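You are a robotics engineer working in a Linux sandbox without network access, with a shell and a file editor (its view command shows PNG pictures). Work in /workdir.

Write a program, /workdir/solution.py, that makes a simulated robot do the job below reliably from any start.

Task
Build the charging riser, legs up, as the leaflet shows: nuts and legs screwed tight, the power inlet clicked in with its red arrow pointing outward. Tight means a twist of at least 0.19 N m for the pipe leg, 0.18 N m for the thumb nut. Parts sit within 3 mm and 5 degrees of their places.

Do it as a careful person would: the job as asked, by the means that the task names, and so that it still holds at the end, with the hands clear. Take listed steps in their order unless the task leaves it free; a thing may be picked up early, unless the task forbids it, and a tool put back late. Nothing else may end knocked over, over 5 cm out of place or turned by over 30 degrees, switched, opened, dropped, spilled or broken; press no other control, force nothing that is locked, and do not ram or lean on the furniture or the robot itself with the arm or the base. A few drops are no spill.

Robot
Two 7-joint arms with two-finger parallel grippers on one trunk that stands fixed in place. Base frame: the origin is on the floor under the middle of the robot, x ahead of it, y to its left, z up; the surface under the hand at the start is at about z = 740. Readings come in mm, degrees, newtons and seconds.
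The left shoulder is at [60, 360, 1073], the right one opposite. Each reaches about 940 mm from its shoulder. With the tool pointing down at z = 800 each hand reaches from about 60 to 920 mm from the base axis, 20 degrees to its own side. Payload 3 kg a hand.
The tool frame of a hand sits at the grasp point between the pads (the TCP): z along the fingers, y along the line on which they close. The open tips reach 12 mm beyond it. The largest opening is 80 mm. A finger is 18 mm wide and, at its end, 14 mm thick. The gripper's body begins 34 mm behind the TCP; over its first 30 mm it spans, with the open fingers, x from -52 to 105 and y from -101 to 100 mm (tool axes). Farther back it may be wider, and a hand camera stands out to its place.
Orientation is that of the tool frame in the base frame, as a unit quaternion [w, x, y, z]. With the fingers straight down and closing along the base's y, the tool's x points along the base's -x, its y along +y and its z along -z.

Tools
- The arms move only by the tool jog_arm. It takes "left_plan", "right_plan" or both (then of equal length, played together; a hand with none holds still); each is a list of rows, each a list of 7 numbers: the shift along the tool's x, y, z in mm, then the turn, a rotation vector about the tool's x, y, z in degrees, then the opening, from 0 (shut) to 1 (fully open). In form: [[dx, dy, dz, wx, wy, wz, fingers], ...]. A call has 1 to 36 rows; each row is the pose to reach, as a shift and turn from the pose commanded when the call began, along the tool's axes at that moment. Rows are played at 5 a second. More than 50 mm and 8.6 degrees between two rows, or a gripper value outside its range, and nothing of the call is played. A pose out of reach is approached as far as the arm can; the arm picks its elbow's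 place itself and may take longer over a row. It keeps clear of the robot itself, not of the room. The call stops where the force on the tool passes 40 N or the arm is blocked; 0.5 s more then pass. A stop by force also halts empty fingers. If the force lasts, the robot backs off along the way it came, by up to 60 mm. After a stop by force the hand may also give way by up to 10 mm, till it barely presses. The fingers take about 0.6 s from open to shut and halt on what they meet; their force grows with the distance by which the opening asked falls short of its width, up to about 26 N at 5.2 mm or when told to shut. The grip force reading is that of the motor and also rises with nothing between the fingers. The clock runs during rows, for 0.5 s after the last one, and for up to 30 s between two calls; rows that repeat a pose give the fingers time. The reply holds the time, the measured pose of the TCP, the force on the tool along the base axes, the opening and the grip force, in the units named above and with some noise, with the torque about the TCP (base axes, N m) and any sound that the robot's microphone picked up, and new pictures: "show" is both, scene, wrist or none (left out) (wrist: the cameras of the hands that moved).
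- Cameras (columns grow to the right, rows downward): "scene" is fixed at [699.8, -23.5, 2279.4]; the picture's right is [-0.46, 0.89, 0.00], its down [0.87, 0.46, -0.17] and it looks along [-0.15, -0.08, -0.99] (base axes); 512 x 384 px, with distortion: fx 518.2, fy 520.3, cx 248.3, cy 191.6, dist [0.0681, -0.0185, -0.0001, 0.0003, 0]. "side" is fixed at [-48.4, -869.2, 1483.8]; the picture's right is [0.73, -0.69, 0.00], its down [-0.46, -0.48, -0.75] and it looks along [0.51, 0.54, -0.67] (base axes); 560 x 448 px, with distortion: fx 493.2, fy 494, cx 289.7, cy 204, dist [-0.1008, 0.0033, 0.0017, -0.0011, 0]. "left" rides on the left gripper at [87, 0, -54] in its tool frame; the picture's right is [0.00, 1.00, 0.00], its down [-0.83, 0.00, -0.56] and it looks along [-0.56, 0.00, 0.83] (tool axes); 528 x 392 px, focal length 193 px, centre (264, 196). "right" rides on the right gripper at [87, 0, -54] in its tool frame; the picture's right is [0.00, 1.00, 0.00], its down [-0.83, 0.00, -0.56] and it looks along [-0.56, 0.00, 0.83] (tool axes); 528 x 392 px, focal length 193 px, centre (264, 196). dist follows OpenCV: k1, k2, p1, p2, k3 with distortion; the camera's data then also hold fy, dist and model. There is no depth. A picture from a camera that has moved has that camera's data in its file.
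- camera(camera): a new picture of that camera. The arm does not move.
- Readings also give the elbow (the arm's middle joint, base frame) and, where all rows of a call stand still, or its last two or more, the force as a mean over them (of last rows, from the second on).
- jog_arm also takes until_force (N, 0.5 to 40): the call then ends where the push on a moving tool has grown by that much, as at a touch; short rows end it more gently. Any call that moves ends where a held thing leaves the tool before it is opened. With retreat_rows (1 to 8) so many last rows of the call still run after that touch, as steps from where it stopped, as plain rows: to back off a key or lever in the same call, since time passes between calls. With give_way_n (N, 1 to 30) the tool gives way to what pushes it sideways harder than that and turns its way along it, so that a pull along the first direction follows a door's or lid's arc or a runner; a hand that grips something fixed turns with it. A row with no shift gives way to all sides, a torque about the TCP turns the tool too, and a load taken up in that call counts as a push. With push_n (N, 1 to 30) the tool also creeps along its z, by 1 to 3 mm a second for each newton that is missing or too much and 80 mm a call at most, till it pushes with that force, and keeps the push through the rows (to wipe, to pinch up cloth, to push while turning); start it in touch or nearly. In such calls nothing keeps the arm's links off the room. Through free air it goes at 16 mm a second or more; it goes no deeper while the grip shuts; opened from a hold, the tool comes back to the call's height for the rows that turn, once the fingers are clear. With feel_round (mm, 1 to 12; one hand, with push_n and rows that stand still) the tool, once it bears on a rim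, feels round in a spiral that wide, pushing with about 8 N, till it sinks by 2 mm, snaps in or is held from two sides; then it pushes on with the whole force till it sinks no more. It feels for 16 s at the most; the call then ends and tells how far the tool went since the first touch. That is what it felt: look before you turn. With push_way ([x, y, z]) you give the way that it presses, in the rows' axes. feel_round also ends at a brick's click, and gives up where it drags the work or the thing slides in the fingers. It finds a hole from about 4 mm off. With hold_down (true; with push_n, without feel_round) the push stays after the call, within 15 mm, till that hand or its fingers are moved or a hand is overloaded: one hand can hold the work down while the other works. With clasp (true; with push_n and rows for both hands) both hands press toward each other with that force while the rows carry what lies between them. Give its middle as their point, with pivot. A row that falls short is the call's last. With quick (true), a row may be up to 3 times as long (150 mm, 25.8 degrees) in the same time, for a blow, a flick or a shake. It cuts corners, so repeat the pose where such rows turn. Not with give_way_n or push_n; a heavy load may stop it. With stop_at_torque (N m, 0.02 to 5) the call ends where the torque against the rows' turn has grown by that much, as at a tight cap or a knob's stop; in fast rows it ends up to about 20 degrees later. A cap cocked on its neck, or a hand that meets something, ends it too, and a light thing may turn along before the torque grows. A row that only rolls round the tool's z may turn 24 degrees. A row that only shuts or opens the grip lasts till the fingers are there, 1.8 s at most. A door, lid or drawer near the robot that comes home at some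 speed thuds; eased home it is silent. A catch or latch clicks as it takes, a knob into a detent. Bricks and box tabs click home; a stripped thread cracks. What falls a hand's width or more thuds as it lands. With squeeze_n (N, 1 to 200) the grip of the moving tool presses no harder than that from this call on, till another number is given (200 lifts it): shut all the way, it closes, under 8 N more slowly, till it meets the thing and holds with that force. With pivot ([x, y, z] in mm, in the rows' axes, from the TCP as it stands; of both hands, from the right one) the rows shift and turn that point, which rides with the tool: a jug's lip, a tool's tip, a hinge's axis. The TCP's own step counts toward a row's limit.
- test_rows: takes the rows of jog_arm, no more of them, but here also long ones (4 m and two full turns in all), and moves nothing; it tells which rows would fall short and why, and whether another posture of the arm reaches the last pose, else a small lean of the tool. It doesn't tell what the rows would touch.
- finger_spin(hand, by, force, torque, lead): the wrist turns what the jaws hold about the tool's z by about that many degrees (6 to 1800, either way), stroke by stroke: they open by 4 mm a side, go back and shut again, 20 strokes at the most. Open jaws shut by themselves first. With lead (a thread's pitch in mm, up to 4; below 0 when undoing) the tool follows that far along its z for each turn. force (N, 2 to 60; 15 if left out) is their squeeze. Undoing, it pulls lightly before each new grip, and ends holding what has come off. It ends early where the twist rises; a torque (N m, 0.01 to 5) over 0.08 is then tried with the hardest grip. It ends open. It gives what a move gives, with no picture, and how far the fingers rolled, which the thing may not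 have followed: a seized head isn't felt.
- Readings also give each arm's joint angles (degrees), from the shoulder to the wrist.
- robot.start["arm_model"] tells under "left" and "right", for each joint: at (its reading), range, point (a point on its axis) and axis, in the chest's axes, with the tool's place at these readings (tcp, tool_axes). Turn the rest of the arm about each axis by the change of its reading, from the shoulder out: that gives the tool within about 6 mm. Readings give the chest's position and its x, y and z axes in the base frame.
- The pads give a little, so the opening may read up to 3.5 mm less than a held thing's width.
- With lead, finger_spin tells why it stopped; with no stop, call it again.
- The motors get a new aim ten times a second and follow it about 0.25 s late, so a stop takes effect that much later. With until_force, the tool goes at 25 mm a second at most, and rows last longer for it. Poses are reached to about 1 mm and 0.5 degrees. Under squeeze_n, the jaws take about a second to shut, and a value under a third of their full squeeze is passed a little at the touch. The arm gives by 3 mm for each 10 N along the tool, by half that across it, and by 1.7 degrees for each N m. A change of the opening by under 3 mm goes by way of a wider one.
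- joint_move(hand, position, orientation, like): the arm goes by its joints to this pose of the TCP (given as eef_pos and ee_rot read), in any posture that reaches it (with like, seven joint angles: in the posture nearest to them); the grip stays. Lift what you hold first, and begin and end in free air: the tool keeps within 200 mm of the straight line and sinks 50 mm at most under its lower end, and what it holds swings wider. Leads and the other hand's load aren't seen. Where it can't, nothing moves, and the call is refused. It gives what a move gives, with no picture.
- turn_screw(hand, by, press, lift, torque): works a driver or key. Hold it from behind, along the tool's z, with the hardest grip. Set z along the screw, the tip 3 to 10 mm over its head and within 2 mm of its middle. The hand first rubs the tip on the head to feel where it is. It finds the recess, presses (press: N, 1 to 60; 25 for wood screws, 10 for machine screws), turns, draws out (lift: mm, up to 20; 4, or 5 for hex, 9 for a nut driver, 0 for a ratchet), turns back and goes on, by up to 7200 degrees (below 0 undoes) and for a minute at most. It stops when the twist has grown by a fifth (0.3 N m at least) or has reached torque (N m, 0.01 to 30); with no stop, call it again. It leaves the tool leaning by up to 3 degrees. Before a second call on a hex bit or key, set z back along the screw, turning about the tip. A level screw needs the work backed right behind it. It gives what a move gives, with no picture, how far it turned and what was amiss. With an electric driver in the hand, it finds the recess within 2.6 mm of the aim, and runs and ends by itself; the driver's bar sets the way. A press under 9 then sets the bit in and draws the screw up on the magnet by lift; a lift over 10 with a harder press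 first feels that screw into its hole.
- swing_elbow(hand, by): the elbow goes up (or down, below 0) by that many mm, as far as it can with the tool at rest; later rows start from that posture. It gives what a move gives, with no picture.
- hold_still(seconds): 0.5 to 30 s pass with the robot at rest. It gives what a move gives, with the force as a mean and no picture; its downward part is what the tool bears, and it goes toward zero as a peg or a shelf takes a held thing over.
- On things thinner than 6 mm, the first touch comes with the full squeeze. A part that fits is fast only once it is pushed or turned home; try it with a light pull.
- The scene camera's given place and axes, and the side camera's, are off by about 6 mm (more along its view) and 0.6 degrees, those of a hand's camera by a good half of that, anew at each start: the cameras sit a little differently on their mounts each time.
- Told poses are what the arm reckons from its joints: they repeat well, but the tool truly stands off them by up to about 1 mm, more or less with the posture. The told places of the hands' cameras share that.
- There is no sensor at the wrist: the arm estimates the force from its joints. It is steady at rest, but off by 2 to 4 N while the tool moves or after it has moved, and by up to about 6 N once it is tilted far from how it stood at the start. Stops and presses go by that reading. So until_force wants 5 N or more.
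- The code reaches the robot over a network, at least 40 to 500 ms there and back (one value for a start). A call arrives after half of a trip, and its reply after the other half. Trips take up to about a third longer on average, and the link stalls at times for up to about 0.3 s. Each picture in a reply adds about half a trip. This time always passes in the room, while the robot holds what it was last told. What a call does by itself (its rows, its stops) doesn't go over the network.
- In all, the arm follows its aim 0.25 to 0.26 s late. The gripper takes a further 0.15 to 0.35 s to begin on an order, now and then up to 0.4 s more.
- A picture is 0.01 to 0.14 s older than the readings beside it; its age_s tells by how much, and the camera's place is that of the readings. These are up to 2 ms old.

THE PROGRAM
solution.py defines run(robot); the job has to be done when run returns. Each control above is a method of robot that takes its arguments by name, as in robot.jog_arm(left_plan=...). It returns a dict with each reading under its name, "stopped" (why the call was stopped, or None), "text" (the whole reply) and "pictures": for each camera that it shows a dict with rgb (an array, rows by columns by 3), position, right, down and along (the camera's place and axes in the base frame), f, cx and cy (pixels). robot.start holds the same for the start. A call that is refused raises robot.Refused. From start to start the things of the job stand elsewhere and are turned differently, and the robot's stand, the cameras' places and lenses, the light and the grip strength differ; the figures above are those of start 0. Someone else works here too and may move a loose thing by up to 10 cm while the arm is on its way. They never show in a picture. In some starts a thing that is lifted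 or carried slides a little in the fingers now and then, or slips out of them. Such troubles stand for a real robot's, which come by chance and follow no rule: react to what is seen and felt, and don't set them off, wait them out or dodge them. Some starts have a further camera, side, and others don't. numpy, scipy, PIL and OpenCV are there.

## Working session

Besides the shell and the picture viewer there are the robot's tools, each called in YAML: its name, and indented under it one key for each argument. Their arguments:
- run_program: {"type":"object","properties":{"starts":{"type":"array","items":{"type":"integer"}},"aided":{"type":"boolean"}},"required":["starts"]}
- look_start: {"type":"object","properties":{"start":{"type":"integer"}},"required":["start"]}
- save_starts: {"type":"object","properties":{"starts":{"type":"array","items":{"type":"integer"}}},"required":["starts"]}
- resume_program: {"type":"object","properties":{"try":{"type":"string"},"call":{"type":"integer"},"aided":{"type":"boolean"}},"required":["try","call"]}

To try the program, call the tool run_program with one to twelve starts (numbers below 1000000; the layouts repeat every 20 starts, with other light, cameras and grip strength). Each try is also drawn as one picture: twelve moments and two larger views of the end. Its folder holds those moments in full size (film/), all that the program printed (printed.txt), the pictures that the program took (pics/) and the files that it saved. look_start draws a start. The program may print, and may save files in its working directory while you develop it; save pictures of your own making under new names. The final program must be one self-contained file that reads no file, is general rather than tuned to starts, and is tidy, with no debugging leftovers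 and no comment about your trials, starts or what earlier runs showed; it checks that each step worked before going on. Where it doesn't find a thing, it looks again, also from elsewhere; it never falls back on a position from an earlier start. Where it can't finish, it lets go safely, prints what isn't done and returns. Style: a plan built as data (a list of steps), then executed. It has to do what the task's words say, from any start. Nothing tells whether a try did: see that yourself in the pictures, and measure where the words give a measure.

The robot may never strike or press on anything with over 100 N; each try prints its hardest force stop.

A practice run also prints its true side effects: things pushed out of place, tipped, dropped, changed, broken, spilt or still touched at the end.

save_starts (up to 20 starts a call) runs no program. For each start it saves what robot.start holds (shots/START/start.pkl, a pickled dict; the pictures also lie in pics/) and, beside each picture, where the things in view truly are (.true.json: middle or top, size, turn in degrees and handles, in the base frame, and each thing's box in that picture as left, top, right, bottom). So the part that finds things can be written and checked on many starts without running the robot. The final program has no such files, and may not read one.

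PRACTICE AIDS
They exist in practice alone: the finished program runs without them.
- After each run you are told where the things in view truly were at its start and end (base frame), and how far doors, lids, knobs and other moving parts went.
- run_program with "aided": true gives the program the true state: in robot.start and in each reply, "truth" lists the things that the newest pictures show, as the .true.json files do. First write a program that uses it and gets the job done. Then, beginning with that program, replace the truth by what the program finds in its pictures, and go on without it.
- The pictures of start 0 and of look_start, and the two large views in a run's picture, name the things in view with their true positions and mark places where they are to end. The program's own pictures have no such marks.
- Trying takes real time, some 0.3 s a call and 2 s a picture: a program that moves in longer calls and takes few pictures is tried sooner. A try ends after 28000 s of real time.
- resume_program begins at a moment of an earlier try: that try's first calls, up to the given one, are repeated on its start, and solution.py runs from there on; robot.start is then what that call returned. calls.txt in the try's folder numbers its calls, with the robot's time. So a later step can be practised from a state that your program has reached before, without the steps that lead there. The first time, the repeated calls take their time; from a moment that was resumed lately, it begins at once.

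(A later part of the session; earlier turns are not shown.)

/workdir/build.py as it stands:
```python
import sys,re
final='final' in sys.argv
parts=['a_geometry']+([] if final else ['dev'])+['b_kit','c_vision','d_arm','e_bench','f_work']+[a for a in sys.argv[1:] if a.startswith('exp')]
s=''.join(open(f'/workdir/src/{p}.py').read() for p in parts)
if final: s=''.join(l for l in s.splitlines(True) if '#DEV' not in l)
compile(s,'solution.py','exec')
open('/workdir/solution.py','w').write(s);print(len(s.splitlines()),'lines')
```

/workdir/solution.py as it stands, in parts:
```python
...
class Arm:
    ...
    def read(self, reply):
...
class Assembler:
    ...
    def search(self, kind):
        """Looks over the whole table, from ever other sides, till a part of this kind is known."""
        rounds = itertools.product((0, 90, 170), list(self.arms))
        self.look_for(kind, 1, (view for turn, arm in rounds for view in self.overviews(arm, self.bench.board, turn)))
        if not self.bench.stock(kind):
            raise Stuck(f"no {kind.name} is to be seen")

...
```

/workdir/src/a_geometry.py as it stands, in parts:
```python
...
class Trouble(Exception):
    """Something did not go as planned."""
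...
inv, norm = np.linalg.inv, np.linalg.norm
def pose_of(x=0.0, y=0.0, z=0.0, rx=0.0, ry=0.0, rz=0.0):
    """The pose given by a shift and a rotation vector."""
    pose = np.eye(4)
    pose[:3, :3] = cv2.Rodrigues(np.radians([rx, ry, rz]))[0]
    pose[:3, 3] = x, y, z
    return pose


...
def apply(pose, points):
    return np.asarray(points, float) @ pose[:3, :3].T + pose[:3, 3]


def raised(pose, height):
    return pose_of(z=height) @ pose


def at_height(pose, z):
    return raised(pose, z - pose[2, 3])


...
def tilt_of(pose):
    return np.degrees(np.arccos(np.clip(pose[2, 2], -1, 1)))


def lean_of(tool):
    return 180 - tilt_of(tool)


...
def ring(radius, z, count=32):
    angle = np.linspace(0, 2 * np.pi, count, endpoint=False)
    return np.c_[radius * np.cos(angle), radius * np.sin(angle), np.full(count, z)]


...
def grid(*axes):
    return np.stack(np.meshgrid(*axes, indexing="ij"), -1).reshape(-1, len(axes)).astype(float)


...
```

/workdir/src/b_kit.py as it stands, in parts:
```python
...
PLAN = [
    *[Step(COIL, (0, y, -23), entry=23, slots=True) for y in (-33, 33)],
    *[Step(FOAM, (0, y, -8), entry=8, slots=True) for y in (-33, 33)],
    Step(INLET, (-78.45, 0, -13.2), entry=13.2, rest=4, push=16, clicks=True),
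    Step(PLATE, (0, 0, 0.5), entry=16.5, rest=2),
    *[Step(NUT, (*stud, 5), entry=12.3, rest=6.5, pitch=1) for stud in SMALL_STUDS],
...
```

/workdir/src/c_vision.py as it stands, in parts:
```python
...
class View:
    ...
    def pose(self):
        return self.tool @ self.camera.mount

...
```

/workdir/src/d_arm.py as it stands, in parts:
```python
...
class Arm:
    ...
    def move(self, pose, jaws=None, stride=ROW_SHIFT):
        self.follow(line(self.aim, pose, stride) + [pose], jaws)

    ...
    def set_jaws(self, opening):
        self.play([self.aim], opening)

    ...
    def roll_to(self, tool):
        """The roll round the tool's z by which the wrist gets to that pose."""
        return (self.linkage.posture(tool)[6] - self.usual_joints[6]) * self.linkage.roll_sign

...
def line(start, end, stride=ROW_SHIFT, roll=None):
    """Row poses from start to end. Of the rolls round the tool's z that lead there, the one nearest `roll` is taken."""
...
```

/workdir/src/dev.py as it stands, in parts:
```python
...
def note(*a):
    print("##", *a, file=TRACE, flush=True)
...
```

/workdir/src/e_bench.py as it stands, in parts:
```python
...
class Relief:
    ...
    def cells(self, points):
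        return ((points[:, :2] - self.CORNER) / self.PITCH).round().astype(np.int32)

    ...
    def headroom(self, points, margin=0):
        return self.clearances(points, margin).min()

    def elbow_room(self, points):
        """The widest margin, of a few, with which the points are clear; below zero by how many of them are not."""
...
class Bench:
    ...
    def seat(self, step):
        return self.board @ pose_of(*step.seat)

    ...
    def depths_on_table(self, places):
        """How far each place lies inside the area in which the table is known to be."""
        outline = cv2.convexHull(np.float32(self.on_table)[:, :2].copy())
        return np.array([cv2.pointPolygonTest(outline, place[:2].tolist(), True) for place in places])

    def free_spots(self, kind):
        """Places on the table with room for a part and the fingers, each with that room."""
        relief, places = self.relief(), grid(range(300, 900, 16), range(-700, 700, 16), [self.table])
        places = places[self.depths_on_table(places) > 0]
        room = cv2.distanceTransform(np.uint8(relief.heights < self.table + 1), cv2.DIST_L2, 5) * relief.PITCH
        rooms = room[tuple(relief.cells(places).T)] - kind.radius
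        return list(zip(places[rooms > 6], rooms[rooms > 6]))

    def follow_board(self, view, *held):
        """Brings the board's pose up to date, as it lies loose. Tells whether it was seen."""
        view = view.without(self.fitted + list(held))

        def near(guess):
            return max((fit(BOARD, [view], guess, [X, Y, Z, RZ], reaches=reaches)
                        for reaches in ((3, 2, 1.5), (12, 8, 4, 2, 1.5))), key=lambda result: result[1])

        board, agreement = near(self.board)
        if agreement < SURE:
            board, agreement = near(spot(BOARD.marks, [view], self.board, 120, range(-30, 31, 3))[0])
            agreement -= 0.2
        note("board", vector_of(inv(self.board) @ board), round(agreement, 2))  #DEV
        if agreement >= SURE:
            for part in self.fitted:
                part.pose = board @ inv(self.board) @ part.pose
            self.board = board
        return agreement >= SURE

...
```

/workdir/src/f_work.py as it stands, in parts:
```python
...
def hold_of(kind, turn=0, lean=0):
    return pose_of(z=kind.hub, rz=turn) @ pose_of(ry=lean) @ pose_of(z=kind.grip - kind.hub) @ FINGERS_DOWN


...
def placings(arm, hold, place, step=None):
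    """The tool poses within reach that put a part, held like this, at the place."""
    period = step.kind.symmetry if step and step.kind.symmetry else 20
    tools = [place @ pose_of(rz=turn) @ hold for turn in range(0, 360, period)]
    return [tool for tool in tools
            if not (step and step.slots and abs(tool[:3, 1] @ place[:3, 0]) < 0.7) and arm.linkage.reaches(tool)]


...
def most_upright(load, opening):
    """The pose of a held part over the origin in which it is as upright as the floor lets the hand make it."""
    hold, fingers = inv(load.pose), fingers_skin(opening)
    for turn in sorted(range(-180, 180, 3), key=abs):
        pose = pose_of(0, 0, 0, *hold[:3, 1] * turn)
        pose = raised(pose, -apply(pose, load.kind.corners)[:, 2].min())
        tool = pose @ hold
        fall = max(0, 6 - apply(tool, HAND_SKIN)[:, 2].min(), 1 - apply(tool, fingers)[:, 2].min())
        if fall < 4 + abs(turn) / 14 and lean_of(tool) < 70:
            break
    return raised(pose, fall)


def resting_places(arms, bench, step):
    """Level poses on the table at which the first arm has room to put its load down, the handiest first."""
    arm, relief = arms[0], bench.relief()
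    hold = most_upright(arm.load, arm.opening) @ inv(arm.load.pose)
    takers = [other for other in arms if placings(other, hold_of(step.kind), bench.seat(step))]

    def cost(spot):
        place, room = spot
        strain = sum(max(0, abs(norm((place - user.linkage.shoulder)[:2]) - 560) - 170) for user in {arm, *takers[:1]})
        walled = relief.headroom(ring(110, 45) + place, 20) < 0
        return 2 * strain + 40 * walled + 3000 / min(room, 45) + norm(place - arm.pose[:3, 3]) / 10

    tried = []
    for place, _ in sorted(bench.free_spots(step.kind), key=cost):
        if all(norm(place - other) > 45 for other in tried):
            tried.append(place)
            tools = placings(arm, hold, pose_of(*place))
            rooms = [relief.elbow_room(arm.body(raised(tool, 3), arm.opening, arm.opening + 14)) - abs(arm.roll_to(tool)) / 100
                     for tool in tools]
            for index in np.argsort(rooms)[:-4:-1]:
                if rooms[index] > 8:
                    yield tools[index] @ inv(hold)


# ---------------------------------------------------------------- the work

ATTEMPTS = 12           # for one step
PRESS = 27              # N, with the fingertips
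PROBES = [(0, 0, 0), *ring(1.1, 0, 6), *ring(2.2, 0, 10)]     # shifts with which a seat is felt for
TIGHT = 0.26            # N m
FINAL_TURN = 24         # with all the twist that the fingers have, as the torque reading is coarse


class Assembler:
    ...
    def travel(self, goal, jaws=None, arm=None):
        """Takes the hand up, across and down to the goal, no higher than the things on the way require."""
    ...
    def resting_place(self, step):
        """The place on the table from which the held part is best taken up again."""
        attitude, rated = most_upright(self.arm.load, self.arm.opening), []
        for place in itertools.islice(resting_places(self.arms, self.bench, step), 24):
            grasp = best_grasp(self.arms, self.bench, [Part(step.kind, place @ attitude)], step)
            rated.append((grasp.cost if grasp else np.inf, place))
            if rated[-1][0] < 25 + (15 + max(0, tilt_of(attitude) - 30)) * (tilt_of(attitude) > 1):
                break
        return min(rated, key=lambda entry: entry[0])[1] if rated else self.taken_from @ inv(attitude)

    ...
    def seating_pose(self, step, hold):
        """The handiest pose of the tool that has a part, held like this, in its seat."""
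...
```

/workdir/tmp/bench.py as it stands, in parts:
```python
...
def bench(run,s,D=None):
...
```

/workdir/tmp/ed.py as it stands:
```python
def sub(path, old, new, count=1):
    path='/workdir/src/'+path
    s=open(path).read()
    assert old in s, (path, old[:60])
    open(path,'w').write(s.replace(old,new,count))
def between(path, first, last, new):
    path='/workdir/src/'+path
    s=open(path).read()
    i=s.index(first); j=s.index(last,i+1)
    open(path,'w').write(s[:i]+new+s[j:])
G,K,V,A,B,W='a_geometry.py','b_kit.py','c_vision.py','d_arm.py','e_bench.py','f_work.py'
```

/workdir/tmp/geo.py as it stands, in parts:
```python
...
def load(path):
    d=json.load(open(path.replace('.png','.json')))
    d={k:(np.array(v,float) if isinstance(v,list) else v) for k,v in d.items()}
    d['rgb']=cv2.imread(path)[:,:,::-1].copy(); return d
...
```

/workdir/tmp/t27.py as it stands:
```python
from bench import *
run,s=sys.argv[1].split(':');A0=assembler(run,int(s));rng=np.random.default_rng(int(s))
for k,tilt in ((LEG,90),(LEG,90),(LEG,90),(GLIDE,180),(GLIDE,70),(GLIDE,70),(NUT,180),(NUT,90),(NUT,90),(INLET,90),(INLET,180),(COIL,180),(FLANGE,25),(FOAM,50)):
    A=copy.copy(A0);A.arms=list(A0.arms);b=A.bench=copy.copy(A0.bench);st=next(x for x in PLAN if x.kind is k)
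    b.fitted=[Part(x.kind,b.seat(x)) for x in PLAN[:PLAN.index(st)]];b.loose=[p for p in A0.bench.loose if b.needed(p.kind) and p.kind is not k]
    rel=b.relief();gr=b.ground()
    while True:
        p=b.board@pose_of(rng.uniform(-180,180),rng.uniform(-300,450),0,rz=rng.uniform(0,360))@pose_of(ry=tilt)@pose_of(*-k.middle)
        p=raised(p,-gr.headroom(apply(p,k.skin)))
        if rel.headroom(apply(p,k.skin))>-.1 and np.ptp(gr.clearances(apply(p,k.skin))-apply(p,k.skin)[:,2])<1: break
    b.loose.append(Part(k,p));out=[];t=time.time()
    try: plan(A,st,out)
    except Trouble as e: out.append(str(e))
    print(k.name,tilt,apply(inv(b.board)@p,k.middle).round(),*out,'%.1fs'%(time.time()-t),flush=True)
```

```bash
cd /workdir/tmp; cat > e30.py <<'E'
from ed import *
sub(W,'''        if fall < 4 + abs(turn) / 14 and lean_of(tool) < 70:
''','''        topples = tilt_of(pose) > 7 and apply(pose, load.kind.middle)[2] > load.kind.radius + 10
        if fall < 4 + abs(turn) / 14 and lean_of(tool) < 80 and not topples:
''')
between(W,'def resting_places(','# ---------------------------------------------------------------- the work','''def resting_places(arms, bench, step):
    """Level poses on the table at which the first arm has room to put its load down, the handiest first."""
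    arm, relief = arms[0], bench.relief()
    attitude = most_upright(arm.load, arm.opening)
    hold, may_roll = attitude @ inv(arm.load.pose), tilt_of(attitude) > 1
    takers = [other for other in arms if placings(other, hold_of(step.kind), bench.seat(step))]

    def cost(spot):
        place, room, depth = spot
        strain = sum(max(0, abs(norm((place - user.linkage.shoulder)[:2]) - 560) - 170) for user in {arm, *takers[:1]})
        walled = relief.headroom(ring(110, 45) + place, 20) < 0
        return (2 * strain + 40 * walled + 3000 / min(room, 45) + norm(place - arm.pose[:3, 3]) / 10
                - may_roll * min(depth, 80) / 2)

    def room_for(tool):
        body = arm.body(raised(tool, 3), arm.opening, arm.opening + 14)
        return relief.elbow_room(body) - abs(arm.roll_to(tool)) / 100

    places = []
    for place, _, _ in sorted(bench.free_spots(step.kind), key=cost):
        if all(norm(place - other) > 45 for other in places):
            places.append(place)
            tools = []
            for tool in sorted(placings(arm, hold, pose_of(*place)), key=room_for, reverse=True):
                if room_for(tool) > 8 and all(tool[:3, 1] @ other[:3, 1] < 0.6 for other in tools):
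                    tools.append(tool)
                    yield tool @ inv(hold)
                    if not (may_roll or step.kind.symmetry):
                        break


''')
sub(W,"self.bench, step), 24):","self.bench, step), 30):")
between(B,'    def free_spots(','    def follow_board','''    def free_spots(self, kind):
        """Places on the table with room for a part and the fingers, each with that room and its depth on the table."""
        relief, places = self.relief(), grid(range(300, 900, 16), range(-700, 700, 16), [self.table])
        room = cv2.distanceTransform(np.uint8(relief.heights < self.table + 1), cv2.DIST_L2, 5) * relief.PITCH
        spots = zip(places, room[tuple(relief.cells(places).T)] - kind.radius, self.depths_on_table(places))
        return [(place, room, depth) for place, room, depth in spots if room > 6 and depth > 0]

''')
E
python e30.py
cat > ../src/exp8.py <<'E'


PLAN[:] = [PLAN[i] for i in (0, 2, 4, 5, 6, 8, 11, 12, 15, 16, 19)]
_draw_out, _check_board, _lower_in = Assembler.draw_out, Assembler.check_board, Assembler.lower_in
DROPS = {}
def mode(self):
    n = len(self.bench.fitted)
    if n not in DROPS:
        rng = np.random.default_rng(int(abs(self.arms[0].camera.table_colour.sum()) * 100) + n)
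        DROPS[n] = rng.choice(["lift", "carry", "carry", "over", "in"]), rng.uniform(0.15, 0.85)
    return DROPS[n]
def drop(self):
    arm = self.arm
    note("DROP", mode(self), arm.pose[:3, 3])
    DROPS[len(self.bench.fitted)] = None, 0
    arm.load = None
    arm.set_jaws(min(80, arm.opening + 12))
    raise Trouble("dropped on purpose")
def draw_out(self):
    _draw_out(self)
    if mode(self)[0] == "lift":
        drop(self)
def lower_in(self, step):
    how, part = mode(self)
    if how == "carry":
        goal = raised(self.seating_pose(step, inv(self.arm.load.pose)), step.entry + 16)
        poses = line(self.arm.aim, goal, 12, self.arm.roll_to(goal))
        relief = self.bench.relief()
        h = max([goal[2, 3]] + [p[2, 3] + 12 - relief.headroom(self.arm.body(p, self.arm.opening), 12) for p in poses[:-1]])
        self.travel(at_height(poses[int(part * len(poses))], h))
        drop(self)
    _lower_in(self, step)
    if how == "in":
        self.arm.move(raised(self.arm.aim, part * step.entry), stride=8)
        drop(self)
def check_board(self, step):
    _check_board(self, step)
    if mode(self)[0] == "over":
        drop(self)
Assembler.draw_out, Assembler.check_board, Assembler.lower_in = draw_out, check_board, lower_in
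E
(timeout 550 python t27.py 013:30 > o1.txt 2>&1 & timeout 550 python t27.py 013:21 > o2.txt 2>&1; wait); cat o1.txt o2.txt | grep -E "leg|coil|nut|glide"
```

```text
pipe leg 90 [  33. -112.   13.] l*L48/42:212>(444,-252,t0,f0) l:4 4.0s
pipe leg 90 [-169.  -46.  -17.] r*L48/42:89>(460,68,t0,f0) r:5 1.6s
pipe leg 90 [ 145. -268.  -17.] r*L12/102:151>(732,-332,t81,f0) r*L48/42:87>(732,-332,t0,f0) r:4 9.4s
foot glide 180 [ -4. 366.   4.] l*L36/144b2:202>(460,52,t111,f7) l*L28/42:84>(460,84,t9,f4) l:5 21.2s
foot glide 70 [156. -15. -16.] r*L22/48:92>(492,-284,t15,f3) r:4 1.8s
foot glide 70 [-53. -26.  14.] l*L4/66b5:131>(460,84,t9,f4) l:5 2.1s
thumb nut 180 [-28. 187.   8.] l*L6/174b2:225>(460,-252,t129,f13) r*L30/60:104>(492,-268,t33,f1) r:4 7.9s
thumb nut 90 [ 42. 386.   4.] l*L12/78:236>(460,-252,t48,f6) r*L48/42:91>(492,-268,t15,f2) r:4 10.5s
thumb nut 90 [127.  39. -16.] l*L0/90:127>(460,-252,t60,f5) r*L48/42:91>(492,-268,t15,f2) r:4 4.3s
coil unit 180 [ 11. -42.   7.] l*L30/150:189>(668,532,t111,f8) l*L12/78:117>(668,532,t42,f6) l*L18/72:121>(812,212,t39,f1) l*L0/90:125>(668,532,t54,f4) l*L18/72:121>(812,212,t39,f1) 29.0s
pipe leg 90 [ -81. -289.  -17.] r*L19/78b5:170>(492,-476,t3,f0) r:4 1.9s
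pipe leg 90 [170. 231. -17.] l*L15/90b2:162>(620,388,t81,f0) l*L48/42:89>(636,404,t0,f0) l:6 3.0s
pipe leg 90 [-173. -291.  -17.] r*L24/66:113>(428,-492,t0,f0) r:4 1.5s
foot glide 180 [-58. 362.   4.] l*L36/144b2:204>(348,-60,t111,f6) l*L34/36:77>(348,-92,t6,f0) l:4 19.8s
foot glide 70 [ 103. -289.  -16.] r*L34/36:95>(636,-412,t6,f0) r:4 2.9s
foot glide 70 [ 72. -58.  14.] l*L10/60:98>(348,-76,t27,f3) l:4 36.5s
thumb nut 180 [ 68. 180.   8.] l*L6/174b2:227>(364,84,t129,f13) l*L30/60:103>(716,148,t33,f1) l:5 55.1s
thumb nut 90 [175.  23. -16.] l*L15/90b5:177>(364,83,t39,f6) l*L30/60:103>(716,148,t33,f1) l:5 27.2s
thumb nut 90 [112. 449. -16.] l*L30/60:107>(716,148,t15,f3) l:5 2.3s
coil unit 180 [ 67. -35.   8.] l*L30/150:190>(700,164,t111,f8) l*L36/54:96>(348,-332,t24,f0) r*L18/18:59>(428,-508,t0,f0) r:5 8.1s
```

```bash
cd /workdir; cat > tmp/lint.py <<'E'
import ast,sys,builtins,symtable,re
src=open('/workdir/solution.py').read();top=symtable.symtable(src,'s','exec')
defined={s.get_name() for s in top.get_symbols() if s.is_assigned() or s.is_imported() or s.is_namespace()}|set(dir(builtins))
def walk(t):
    for s in t.get_symbols():
        if s.is_referenced() and (s.is_global() or t is top) and s.get_name() not in defined: print('undefined',s.get_name(),t.get_name(),t.get_lineno())
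    for c in t.get_children(): walk(c)
walk(top)
tree=ast.parse(src)
names={n.name for n in ast.walk(tree) if isinstance(n,(ast.FunctionDef,ast.ClassDef))}|{n.attr for n in ast.walk(tree) if isinstance(n,ast.Attribute) and isinstance(n.ctx,ast.Store)}|{n.id for n in ast.walk(tree) if isinstance(n,ast.Name) and isinstance(n.ctx,ast.Store)}
for n in ast.walk(tree):
    if isinstance(n,ast.Attribute) and n.attr not in names:
        b=ast.unparse(n.value)
        if re.search(r'(self|arm|bench|view|kind|part|step|grasp|linkage|relief|load|other)$',b): print('attr?',b,n.attr,n.lineno)
for n in sorted(names|defined-set(dir(builtins))):
    if len(re.findall(r'\b'+n+r'\b',src))==1 and not n.startswith('__'): print('unused',n)
if 'long' in sys.argv:
    for i,l in enumerate(src.splitlines()):
        if len(l)>120: print('long',i+1,len(l),l.strip()[:60])
E
python build.py exp8; python tmp/lint.py
```

```text
1675 lines
unused RX
unused resumed
unused run
unused time
```

run_program:
  starts: [40,41,43,44,46,47,49,50]
  aided: true

```text
start 40: the program ran to its end; ended at 1984 s after 1444 calls; force stops 12, the hardest at 40 N; side effects: none; picture: runs/019_start40/film.png
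truly, at the start (base frame, mm): leg flange middle [374.0, 35.0, 750.0], turned -93.0 degrees; foot glide middle [388.0, 147.0, 754.0], turned 138.0 degrees; leg flange middle [372.0, -72.0, 750.0], turned -102.0 degrees; foot glide middle [360.0, 218.0, 754.0], turned -178.0 degrees; leg flange middle [365.0, -170.0, 750.0], turned -96.0 degrees; foot glide middle [569.0, 132.0, 754.0], turned 32.0 degrees; leg flange middle [426.0, -558.0, 750.0], turned 90.0 degrees; foot glide middle [611.0, 388.0, 754.0], turned 45.0 degrees; charging coil unit middle [332.0, -377.0, 747.0], turned 48.0 degrees; foam pad middle [735.0, -553.0, 744.0], turned -144.0 degrees; charging coil unit middle [351.0, -655.0, 747.0], turned -153.0 degrees; foam pad middle [518.0, -631.0, 744.0], turned 137.0 degrees; cover plate middle [510.0, -435.0, 754.0], turned -6.0 degrees; pipe leg middle [429.0, 278.0, 817.0], turned -96.0 degrees; pipe leg middle [506.0, 270.0, 817.0], turned -96.0 degrees; pipe leg middle [584.0, 262.0, 817.0], turned -96.0 degrees
truly, at the end (base frame, mm): leg flange middle [489.0, 32.0, 781.0], turned -94.0 degrees; foot glide middle [388.0, 147.0, 754.0], turned 138.0 degrees; leg flange middle [348.0, -27.0, 750.0], turned -105.0 degrees; foot glide middle [360.0, 218.0, 754.0], turned -178.0 degrees; leg flange middle [562.0, -296.0, 781.0], turned -115.0 degrees; foot glide middle [569.0, 132.0, 754.0], turned 32.0 degrees; leg flange middle [497.0, -412.0, 753.0], turned 111.0 degrees; foot glide middle [611.0, 388.0, 754.0], turned 45.0 degrees; charging coil unit middle [522.0, -165.0, 754.0], turned -6.0 degrees; foam pad middle [522.0, -164.0, 766.0], turned -95.0 degrees; charging coil unit middle [436.0, -666.0, 747.0], turned -150.0 degrees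; foam pad middle [518.0, -631.0, 744.0], turned 137.0 degrees; cover plate middle [525.0, -132.0, 773.0], turned 85.0 degrees; pipe leg middle [429.0, 278.0, 817.0], turned -96.0 degrees; pipe leg middle [506.0, 270.0, 817.0], turned -96.0 degrees; pipe leg middle [584.0, 262.0, 817.0], turned -96.0 degrees
Fitting a coil unit: the coil unit does not lie as it did; trying again.
Fitting a coil unit: dropped on purpose; trying again.
Fitting a foam pad: dropped on purpose; trying again.
Fitting a power inlet: dropped on purpose; trying again.
Fitting a cover plate: dropped on purpose; trying again.
Fitting a thumb nut: dropped on purpose; trying again.
Fitting a flange: dropped on purpose; trying again.
Fitting a flange: dropped on purpose; trying again.
Fitting a flange: the flange does not go into its seat; trying again.
Fitting a flange: the flange does not go into its seat; trying again.
Fitting a flange: the flange does not go into its seat; trying again.
Fitting a flange: the flange does not go into its seat; trying again.
Fitting a flange: the flange does not go into its seat; trying again.
Fitting a flange: the flange does not go into its seat; trying again.
Fitting a flange: the flange does not go into its seat; trying again.
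Fitting a flange: the flange does not go into its seat; trying again.
Fitting a flange: the flange does not go into its seat; trying again.
Fitting a flange: the flange does not go into its seat; trying again.
Fitting a flange: the flange does not go into its seat; trying again.
Stopped: a flange could not be fitted. Not fitted: flange, pipe leg, pipe leg, foot glide, foot glide.

start 41: the program ran to its end; ended at 931 s after 437 calls; force stops 1, the hardest at 40 N; side effects: none; picture: runs/019_start41/film.png
truly, at the start (base frame, mm): leg flange middle [391.0, 197.0, 750.0], turned 179.0 degrees; foot glide middle [718.0, 248.0, 754.0], turned -63.0 degrees; leg flange middle [369.0, -11.0, 750.0], turned -100.0 degrees; foot glide middle [502.0, 410.0, 754.0], turned 71.0 degrees; leg flange middle [341.0, -121.0, 750.0], turned 20.0 degrees; foot glide middle [365.0, 311.0, 754.0], turned 150.0 degrees; leg flange middle [343.0, -223.0, 750.0], turned -92.0 degrees; foot glide middle [432.0, 421.0, 754.0], turned -69.0 degrees; charging coil unit middle [424.0, -576.0, 747.0], turned -38.0 degrees; foam pad middle [714.0, -513.0, 744.0], turned 127.0 degrees; charging coil unit middle [339.0, -363.0, 747.0], turned 32.0 degrees; foam pad middle [534.0, -468.0, 744.0], turned -32.0 degrees; cover plate middle [510.0, -385.0, 754.0], turned -6.0 degrees; pipe leg middle [428.0, 328.0, 817.0], turned -96.0 degrees; pipe leg middle [506.0, 320.0, 817.0], turned -96.0 degrees; pipe leg middle [584.0, 312.0, 817.0], turned -96.0 degrees
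truly, at the end (base frame, mm): leg flange middle [391.0, 197.0, 750.0], turned 179.0 degrees; foot glide middle [718.0, 248.0, 754.0], turned -63.0 degrees; leg flange middle [369.0, -11.0, 750.0], turned -100.0 degrees; foot glide middle [502.0, 410.0, 754.0], turned 71.0 degrees; leg flange middle [341.0, -121.0, 750.0], turned 20.0 degrees; foot glide middle [365.0, 311.0, 754.0], turned 150.0 degrees; leg flange middle [343.0, -223.0, 750.0], turned -92.0 degrees; foot glide middle [432.0, 421.0, 754.0], turned -69.0 degrees; charging coil unit middle [523.0, -114.0, 754.0], turned -6.0 degrees; foam pad middle [714.0, -513.0, 744.0], turned 127.0 degrees; charging coil unit middle [339.0, -363.0, 747.0], turned 32.0 degrees; foam pad middle [522.0, -113.0, 766.0], turned -6.0 degrees; cover plate middle [517.0, -318.0, 752.0], turned -6.0 degrees; pipe leg middle [428.0, 328.0, 817.0], turned -96.0 degrees; pipe leg middle [506.0, 320.0, 817.0], turned -96.0 degrees; pipe leg middle [584.0, 312.0, 817.0], turned -96.0 degrees
Fitting a coil unit: dropped on purpose; trying again.
Fitting a foam pad: dropped on purpose; trying again.
Fitting a power inlet: dropped on purpose; trying again.
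Fitting a cover plate: dropped on purpose; trying again.
Fitting a cover plate: the fingers did not close on the cover plate; trying again.
Fitting a cover plate: the fingers did not close on the cover plate; trying again.
Fitting a cover plate: the hand met something beside the cover plate; trying again.
Fitting a cover plate: the hand met something beside the cover plate; trying again.
Fitting a cover plate: the fingers did not close on the cover plate; trying again.
Fitting a cover plate: the hand met something beside the cover plate; trying again.
Fitting a cover plate: the hand met something beside the cover plate; trying again.
Fitting a cover plate: the fingers did not close on the cover plate; trying again.
Fitting a cover plate: the fingers did not close on the cover plate; trying again.
Fitting a cover plate: the hand met something beside the cover plate; trying again.
Fitting a cover plate: the fingers did not close on the cover plate; trying again.
Stopped: a cover plate could not be fitted. Not fitted: cover plate, thumb nut, flange, flange, pipe leg, pipe leg, foot glide, foot glide.

start 43: the program ran to its end; ended at 1193 s after 625 calls; force stops 0; side effects: none; picture: runs/019_start43/film.png
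truly, at the start (base frame, mm): leg flange middle [381.0, 84.0, 750.0], turned -89.0 degrees; foot glide middle [657.0, 376.0, 754.0], turned -132.0 degrees; leg flange middle [376.0, -11.0, 750.0], turned -96.0 degrees; foot glide middle [780.0, 232.0, 754.0], turned -124.0 degrees; leg flange middle [333.0, -136.0, 750.0], turned -120.0 degrees; foot glide middle [435.0, 201.0, 754.0], turned -138.0 degrees; leg flange middle [348.0, -253.0, 750.0], turned -1.0 degrees; foot glide middle [410.0, 407.0, 754.0], turned 106.0 degrees; charging coil unit middle [410.0, -533.0, 747.0], turned -86.0 degrees; foam pad middle [708.0, -385.0, 744.0], turned -177.0 degrees; charging coil unit middle [314.0, -408.0, 747.0], turned 80.0 degrees; foam pad middle [556.0, -495.0, 744.0], turned 89.0 degrees; cover plate middle [510.0, -385.0, 754.0], turned -6.0 degrees; pipe leg middle [428.0, 328.0, 817.0], turned -96.0 degrees; pipe leg middle [506.0, 320.0, 817.0], turned -96.0 degrees; pipe leg middle [584.0, 312.0, 817.0], turned -96.0 degrees
truly, at the end (base frame, mm): leg flange middle [381.0, 84.0, 750.0], turned -89.0 degrees; foot glide middle [657.0, 376.0, 754.0], turned -132.0 degrees; leg flange middle [376.0, -11.0, 750.0], turned -96.0 degrees; foot glide middle [780.0, 232.0, 754.0], turned -124.0 degrees; leg flange middle [333.0, -136.0, 750.0], turned -120.0 degrees; foot glide middle [435.0, 201.0, 754.0], turned -138.0 degrees; leg flange middle [348.0, -253.0, 750.0], turned -1.0 degrees; foot glide middle [410.0, 407.0, 754.0], turned 106.0 degrees; charging coil unit middle [351.0, -605.0, 747.0], turned -87.0 degrees; foam pad middle [523.0, -114.0, 766.0], turned 83.0 degrees; charging coil unit middle [524.0, -114.0, 754.0], turned -96.0 degrees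; foam pad middle [538.0, -201.0, 776.0], turned 85.0 degrees; cover plate middle [518.0, -244.0, 788.0], turned 37.0 degrees; pipe leg middle [428.0, 328.0, 817.0], turned -96.0 degrees; pipe leg middle [506.0, 320.0, 817.0], turned -96.0 degrees; pipe leg middle [584.0, 312.0, 817.0], turned -96.0 degrees
Fitting a coil unit: the coil unit does not lie as it did; trying again.
Fitting a coil unit: dropped on purpose; trying again.
Fitting a foam pad: dropped on purpose; trying again.
Fitting a power inlet: dropped on purpose; trying again.
Fitting a cover plate: dropped on purpose; trying again.
Fitting a cover plate: the hand met something beside the cover plate; trying again.
Stopped: a cover plate could not be fitted. Not fitted: cover plate, thumb nut, flange, flange, pipe leg, pipe leg, foot glide, foot glide.

start 44: the program ran to its end; ended at 1050 s after 585 calls; force stops 0; side effects: none; picture: runs/019_start44/film.png
truly, at the start (base frame, mm): leg flange middle [423.0, 135.0, 750.0], turned -96.0 degrees; foot glide middle [401.0, 208.0, 754.0], turned -77.0 degrees; leg flange middle [420.0, 40.0, 750.0], turned -88.0 degrees; foot glide middle [864.0, 289.0, 754.0], turned -57.0 degrees; leg flange middle [396.0, -81.0, 750.0], turned -163.0 degrees; foot glide middle [591.0, 262.0, 754.0], turned -16.0 degrees; leg flange middle [387.0, -228.0, 750.0], turned -39.0 degrees; foot glide middle [504.0, 430.0, 754.0], turned 110.0 degrees; charging coil unit middle [384.0, -355.0, 747.0], turned -149.0 degrees; foam pad middle [451.0, -443.0, 744.0], turned -14.0 degrees; charging coil unit middle [551.0, -444.0, 747.0], turned 87.0 degrees; foam pad middle [733.0, -391.0, 744.0], turned -131.0 degrees; cover plate middle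 [560.0, -335.0, 754.0], turned -6.0 degrees; pipe leg middle [478.0, 378.0, 817.0], turned -96.0 degrees; pipe leg middle [556.0, 370.0, 817.0], turned -96.0 degrees; pipe leg middle [634.0, 362.0, 817.0], turned -96.0 degrees
truly, at the end (base frame, mm): leg flange middle [460.0, 140.0, 764.0], turned -110.0 degrees; foot glide middle [747.0, -194.0, 754.0], turned -105.0 degrees; leg flange middle [540.0, 132.0, 781.0], turned -88.0 degrees; foot glide middle [540.0, 132.0, 890.0], turned -58.0 degrees; leg flange middle [611.0, -197.0, 781.0], turned 177.0 degrees; foot glide middle [616.0, 255.0, 754.0], turned 139.0 degrees; leg flange middle [525.0, -217.0, 793.0], turned -38.0 degrees; foot glide middle [610.0, -197.0, 890.0], turned 50.0 degrees; charging coil unit middle [384.0, -355.0, 747.0], turned -149.0 degrees; foam pad middle [572.0, -65.0, 766.0], turned -6.0 degrees; charging coil unit middle [572.0, -65.0, 754.0], turned 174.0 degrees; foam pad middle [732.0, -392.0, 744.0], turned -131.0 degrees; cover plate middle [576.0, -32.0, 773.0], turned 84.0 degrees; pipe leg middle [540.0, 132.0, 833.0], turned -130.0 degrees; pipe leg middle [556.0, 368.0, 817.0], turned -97.0 degrees; pipe leg middle [745.0, -7.0, 753.0], turned -40.0 degrees
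Fitting a coil unit: dropped on purpose; trying again.
Fitting a foam pad: dropped on purpose; trying again.
Fitting a power inlet: dropped on purpose; trying again.
Fitting a cover plate: dropped on purpose; trying again.
Fitting a cover plate: the cover plate slipped out of the fingers; trying again.
Fitting a thumb nut: dropped on purpose; trying again.
Fitting a flange: dropped on purpose; trying again.
Fitting a flange: dropped on purpose; trying again.
Fitting a pipe leg: dropped on purpose; trying again.
Fitting a pipe leg: dropped on purpose; trying again.
Fitting a foot glide: dropped on purpose; trying again.
Fitting a foot glide: dropped on purpose; trying again.
The riser is built.

start 46: the program ran to its end; ended at 1371 s after 748 calls; force stops 3, the hardest at 40 N; side effects: none; picture: runs/019_start46/film.png
truly, at the start (base frame, mm): leg flange middle [376.0, 154.0, 750.0], turned -108.0 degrees; foot glide middle [421.0, 248.0, 754.0], turned 177.0 degrees; leg flange middle [374.0, 50.0, 750.0], turned -94.0 degrees; foot glide middle [641.0, 236.0, 754.0], turned -30.0 degrees; leg flange middle [357.0, -66.0, 750.0], turned -101.0 degrees; foot glide middle [361.0, 277.0, 754.0], turned -9.0 degrees; leg flange middle [323.0, -188.0, 750.0], turned 110.0 degrees; foot glide middle [484.0, 250.0, 754.0], turned 105.0 degrees; charging coil unit middle [349.0, -286.0, 747.0], turned 153.0 degrees; foam pad middle [396.0, -531.0, 744.0], turned -152.0 degrees; charging coil unit middle [326.0, -393.0, 747.0], turned -87.0 degrees; foam pad middle [638.0, -485.0, 744.0], turned 78.0 degrees; cover plate middle [510.0, -335.0, 754.0], turned -6.0 degrees; pipe leg middle [428.0, 378.0, 817.0], turned -96.0 degrees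; pipe leg middle [506.0, 370.0, 817.0], turned -96.0 degrees; pipe leg middle [584.0, 362.0, 817.0], turned -96.0 degrees
truly, at the end (base frame, mm): leg flange middle [409.0, 147.0, 752.0], turned -110.0 degrees; foot glide middle [559.0, -194.0, 890.0], turned 157.0 degrees; leg flange middle [558.0, -194.0, 781.0], turned -93.0 degrees; foot glide middle [489.0, 135.0, 890.0], turned -156.0 degrees; leg flange middle [358.0, -66.0, 750.0], turned -101.0 degrees; foot glide middle [409.0, 226.0, 754.0], turned -21.0 degrees; leg flange middle [489.0, 135.0, 781.0], turned 154.0 degrees; foot glide middle [446.0, 220.0, 755.0], turned 56.0 degrees; charging coil unit middle [349.0, -286.0, 747.0], turned 153.0 degrees; foam pad middle [474.0, -231.0, 775.0], turned -117.0 degrees; charging coil unit middle [521.0, -62.0, 754.0], turned -6.0 degrees; foam pad middle [520.0, -63.0, 766.0], turned 175.0 degrees; cover plate middle [525.0, -30.0, 773.0], turned -96.0 degrees; pipe leg middle [499.0, 246.0, 766.0], turned -28.0 degrees; pipe leg middle [489.0, 135.0, 833.0], turned -144.0 degrees; pipe leg middle [579.0, 243.0, 797.0], turned -104.0 degrees
Fitting a coil unit: dropped on purpose; trying again.
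Fitting a foam pad: dropped on purpose; trying again.
Fitting a power inlet: dropped on purpose; trying again.
Fitting a cover plate: dropped on purpose; trying again.
Fitting a thumb nut: dropped on purpose; trying again.
Fitting a flange: dropped on purpose; trying again.
Fitting a flange: dropped on purpose; trying again.
Fitting a pipe leg: dropped on purpose; trying again.
Fitting a pipe leg: the left arm fell short: stopped in row 4 (left hand): the force on the tool passed its limit at 40 N (the readings are from after the stop); the commanded pose is now the measured one; trying again.
Fitting a pipe leg: the pipe leg slipped out of the fingers; trying again.
Fitting a pipe leg: the left arm fell short: stopped in row 1 (left hand): the held thing left the tool; the commanded pose is now the measured one; trying again.
Fitting a pipe leg: dropped on purpose; trying again.
Fitting a pipe leg: the left arm fell short: stopped in row 5 (left hand): the force on the tool passed its limit at 40 N (the readings are from after the stop); the commanded pose is now the measured one; trying again.
Fitting a foot glide: dropped on purpose; trying again.
Fitting a foot glide: the foot glide does not lie as it did; trying again.
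Fitting a foot glide: dropped on purpose; trying again.
Fitting a foot glide: the foot glide slipped out of the fingers; trying again.
Fitting a foot glide: the left arm fell short: stopped in row 2 (left hand): the held thing left the tool; the commanded pose is now the measured one; trying again.
The riser is built.

start 47: the program ran to its end; ended at 1608 s after 776 calls; force stops 0; side effects: none; picture: runs/019_start47/film.png
truly, at the start (base frame, mm): leg flange middle [378.0, 161.0, 750.0], turned 0.0 degrees; foot glide middle [646.0, 121.0, 754.0], turned 157.0 degrees; leg flange middle [363.0, -28.0, 750.0], turned -102.0 degrees; foot glide middle [534.0, 364.0, 754.0], turned 139.0 degrees; leg flange middle [332.0, -161.0, 750.0], turned 25.0 degrees; foot glide middle [579.0, 203.0, 759.0], turned -98.0 degrees; leg flange middle [317.0, -296.0, 750.0], turned -164.0 degrees; foot glide middle [831.0, 207.0, 754.0], turned -157.0 degrees; charging coil unit middle [354.0, -412.0, 747.0], turned -117.0 degrees; foam pad middle [726.0, -486.0, 744.0], turned 18.0 degrees; charging coil unit middle [359.0, -646.0, 747.0], turned -110.0 degrees; foam pad middle [491.0, -601.0, 744.0], turned 152.0 degrees; cover plate middle [510.0, -435.0, 754.0], turned -6.0 degrees; pipe leg middle [429.0, 278.0, 817.0], turned -96.0 degrees; pipe leg middle [506.0, 270.0, 817.0], turned -96.0 degrees; pipe leg middle [584.0, 262.0, 817.0], turned -96.0 degrees
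truly, at the end (base frame, mm): leg flange middle [561.0, -296.0, 781.0], turned -60.0 degrees; foot glide middle [560.0, -296.0, 890.0], turned 117.0 degrees; leg flange middle [446.0, -160.0, 790.0], turned -117.0 degrees; foot glide middle [491.0, 34.0, 894.0], turned 102.0 degrees; leg flange middle [432.0, 32.0, 781.0], turned -9.0 degrees; foot glide middle [579.0, 203.0, 759.0], turned -98.0 degrees; leg flange middle [491.0, 34.0, 784.0], turned 139.0 degrees; foot glide middle [831.0, 207.0, 754.0], turned -157.0 degrees; charging coil unit middle [354.0, -412.0, 747.0], turned -117.0 degrees; foam pad middle [726.0, -486.0, 744.0], turned 18.0 degrees; charging coil unit middle [523.0, -164.0, 754.0], turned -96.0 degrees; foam pad middle [523.0, -163.0, 766.0], turned -96.0 degrees; cover plate middle [526.0, -131.0, 773.0], turned 84.0 degrees; pipe leg middle [561.0, -296.0, 833.0], turned -150.0 degrees; pipe leg middle [646.0, -148.0, 775.0], turned -68.0 degrees; pipe leg middle [491.0, 33.0, 837.0], turned 77.0 degrees
Fitting a coil unit: dropped on purpose; trying again.
Fitting a coil unit: the coil unit does not lie as it did; trying again.
Fitting a foam pad: dropped on purpose; trying again.
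Fitting a power inlet: dropped on purpose; trying again.
Fitting a cover plate: dropped on purpose; trying again.
Fitting a thumb nut: dropped on purpose; trying again.
Fitting a flange: dropped on purpose; trying again.
Fitting a flange: dropped on purpose; trying again.
Fitting a flange: the flange does not go into its seat; trying again.
Fitting a flange: the flange does not go into its seat; trying again.
Fitting a pipe leg: dropped on purpose; trying again.
Fitting a pipe leg: dropped on purpose; trying again.
Fitting a foot glide: dropped on purpose; trying again.
Fitting a foot glide: dropped on purpose; trying again.
All parts are fitted, but a foot glide may not be fast.

start 49: the program ran to its end; ended at 864 s after 372 calls; force stops 0; side effects: none; picture: runs/019_start49/film.png
truly, at the start (base frame, mm): leg flange middle [375.0, 198.0, 750.0], turned -99.0 degrees; foot glide middle [634.0, 281.0, 754.0], turned 112.0 degrees; leg flange middle [359.0, 78.0, 750.0], turned -97.0 degrees; foot glide middle [686.0, 482.0, 754.0], turned 47.0 degrees; leg flange middle [363.0, -26.0, 750.0], turned -95.0 degrees; foot glide middle [784.0, 364.0, 754.0], turned -132.0 degrees; leg flange middle [335.0, -135.0, 750.0], turned -96.0 degrees; foot glide middle [555.0, 496.0, 754.0], turned -123.0 degrees; charging coil unit middle [334.0, -473.0, 747.0], turned 126.0 degrees; foam pad middle [581.0, -408.0, 744.0], turned 114.0 degrees; charging coil unit middle [314.0, -384.0, 747.0], turned 25.0 degrees; foam pad middle [350.0, -236.0, 744.0], turned 65.0 degrees; cover plate middle [510.0, -285.0, 754.0], turned -6.0 degrees; pipe leg middle [429.0, 428.0, 817.0], turned -96.0 degrees; pipe leg middle [506.0, 419.0, 817.0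], turned -96.0 degrees; pipe leg middle [584.0, 411.0, 817.0], turned -96.0 degrees
truly, at the end (base frame, mm): leg flange middle [375.0, 198.0, 750.0], turned -99.0 degrees; foot glide middle [634.0, 281.0, 754.0], turned 112.0 degrees; leg flange middle [359.0, 78.0, 750.0], turned -97.0 degrees; foot glide middle [686.0, 482.0, 754.0], turned 47.0 degrees; leg flange middle [363.0, -26.0, 750.0], turned -95.0 degrees; foot glide middle [784.0, 364.0, 754.0], turned -132.0 degrees; leg flange middle [335.0, -135.0, 750.0], turned -96.0 degrees; foot glide middle [555.0, 496.0, 754.0], turned -123.0 degrees; charging coil unit middle [465.0, -213.0, 750.0], turned 173.0 degrees; foam pad middle [562.0, -233.0, 754.0], turned 159.0 degrees; charging coil unit middle [524.0, -14.0, 754.0], turned 84.0 degrees; foam pad middle [522.0, -15.0, 766.0], turned 84.0 degrees; cover plate middle [510.0, -285.0, 754.0], turned -6.0 degrees; pipe leg middle [429.0, 428.0, 817.0], turned -96.0 degrees; pipe leg middle [506.0, 419.0, 817.0], turned -96.0 degrees; pipe leg middle [584.0, 411.0, 817.0], turned -96.0 degrees
Fitting a coil unit: dropped on purpose; trying again.
Fitting a foam pad: dropped on purpose; trying again.
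Fitting a power inlet: dropped on purpose; trying again.
Fitting a power inlet: the hand met something beside the power inlet; trying again.
Fitting a power inlet: the hand met something beside the power inlet; trying again.
Fitting a power inlet: the hand met something beside the power inlet; trying again.
Fitting a power inlet: the hand met something beside the power inlet; trying again.
Fitting a power inlet: the hand met something beside the power inlet; trying again.
Fitting a power inlet: the hand met something beside the power inlet; trying again.
Fitting a power inlet: the hand met something beside the power inlet; trying again.
Fitting a power inlet: the hand met something beside the power inlet; trying again.
Fitting a power inlet: the hand met something beside the power inlet; trying again.
Fitting a power inlet: the hand met something beside the power inlet; trying again.
Stopped: a power inlet could not be fitted. Not fitted: power inlet, cover plate, thumb nut, flange, flange, pipe leg, pipe leg, foot glide, foot glide.

start 50: the program ran to its end; ended at 1118 s after 552 calls; force stops 0; side effects: none; picture: runs/019_start50/film.png
truly, at the start (base frame, mm): leg flange middle [488.0, 232.0, 750.0], turned -102.0 degrees; foot glide middle [774.0, 527.0, 754.0], turned 98.0 degrees; leg flange middle [471.0, 113.0, 750.0], turned -95.0 degrees; foot glide middle [647.0, 301.0, 754.0], turned -132.0 degrees; leg flange middle [462.0, -13.0, 750.0], turned -99.0 degrees; foot glide middle [882.0, 264.0, 754.0], turned 172.0 degrees; leg flange middle [453.0, -129.0, 750.0], turned -96.0 degrees; foot glide middle [497.0, 529.0, 754.0], turned 113.0 degrees; charging coil unit middle [622.0, -412.0, 747.0], turned -108.0 degrees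; foam pad middle [446.0, -224.0, 744.0], turned -99.0 degrees; charging coil unit middle [531.0, -422.0, 747.0], turned 3.0 degrees; foam pad middle [442.0, -359.0, 744.0], turned -141.0 degrees; cover plate middle [610.0, -285.0, 754.0], turned -6.0 degrees; pipe leg middle [528.0, 428.0, 817.0], turned -96.0 degrees; pipe leg middle [606.0, 420.0, 817.0], turned -96.0 degrees; pipe leg middle [684.0, 412.0, 817.0], turned -96.0 degrees
truly, at the end (base frame, mm): leg flange middle [488.0, 232.0, 750.0], turned -102.0 degrees; foot glide middle [774.0, 527.0, 754.0], turned 98.0 degrees; leg flange middle [471.0, 113.0, 750.0], turned -95.0 degrees; foot glide middle [647.0, 301.0, 754.0], turned -132.0 degrees; leg flange middle [462.0, -13.0, 750.0], turned -99.0 degrees; foot glide middle [882.0, 264.0, 754.0], turned 172.0 degrees; leg flange middle [453.0, -129.0, 750.0], turned -96.0 degrees; foot glide middle [497.0, 529.0, 754.0], turned 113.0 degrees; charging coil unit middle [623.0, -14.0, 754.0], turned -96.0 degrees; foam pad middle [623.0, -14.0, 766.0], turned -95.0 degrees; charging coil unit middle [577.0, -207.0, 762.0], turned 84.0 degrees; foam pad middle [442.0, -359.0, 744.0], turned -141.0 degrees; cover plate middle [620.0, -231.0, 765.0], turned 6.0 degrees; pipe leg middle [528.0, 428.0, 817.0], turned -96.0 degrees; pipe leg middle [606.0, 420.0, 817.0], turned -96.0 degrees; pipe leg middle [684.0, 412.0, 817.0], turned -96.0 degrees
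Fitting a coil unit: dropped on purpose; trying again.
Fitting a foam pad: dropped on purpose; trying again.
Fitting a power inlet: dropped on purpose; trying again.
Fitting a cover plate: the cover plate slipped out of the fingers; trying again.
Fitting a cover plate: dropped on purpose; trying again.
Fitting a cover plate: the cover plate slipped out of the fingers; trying again.
Stopped: a cover plate could not be fitted. Not fitted: cover plate, thumb nut, flange, flange, pipe leg, pipe leg, foot glide, foot glide.
```

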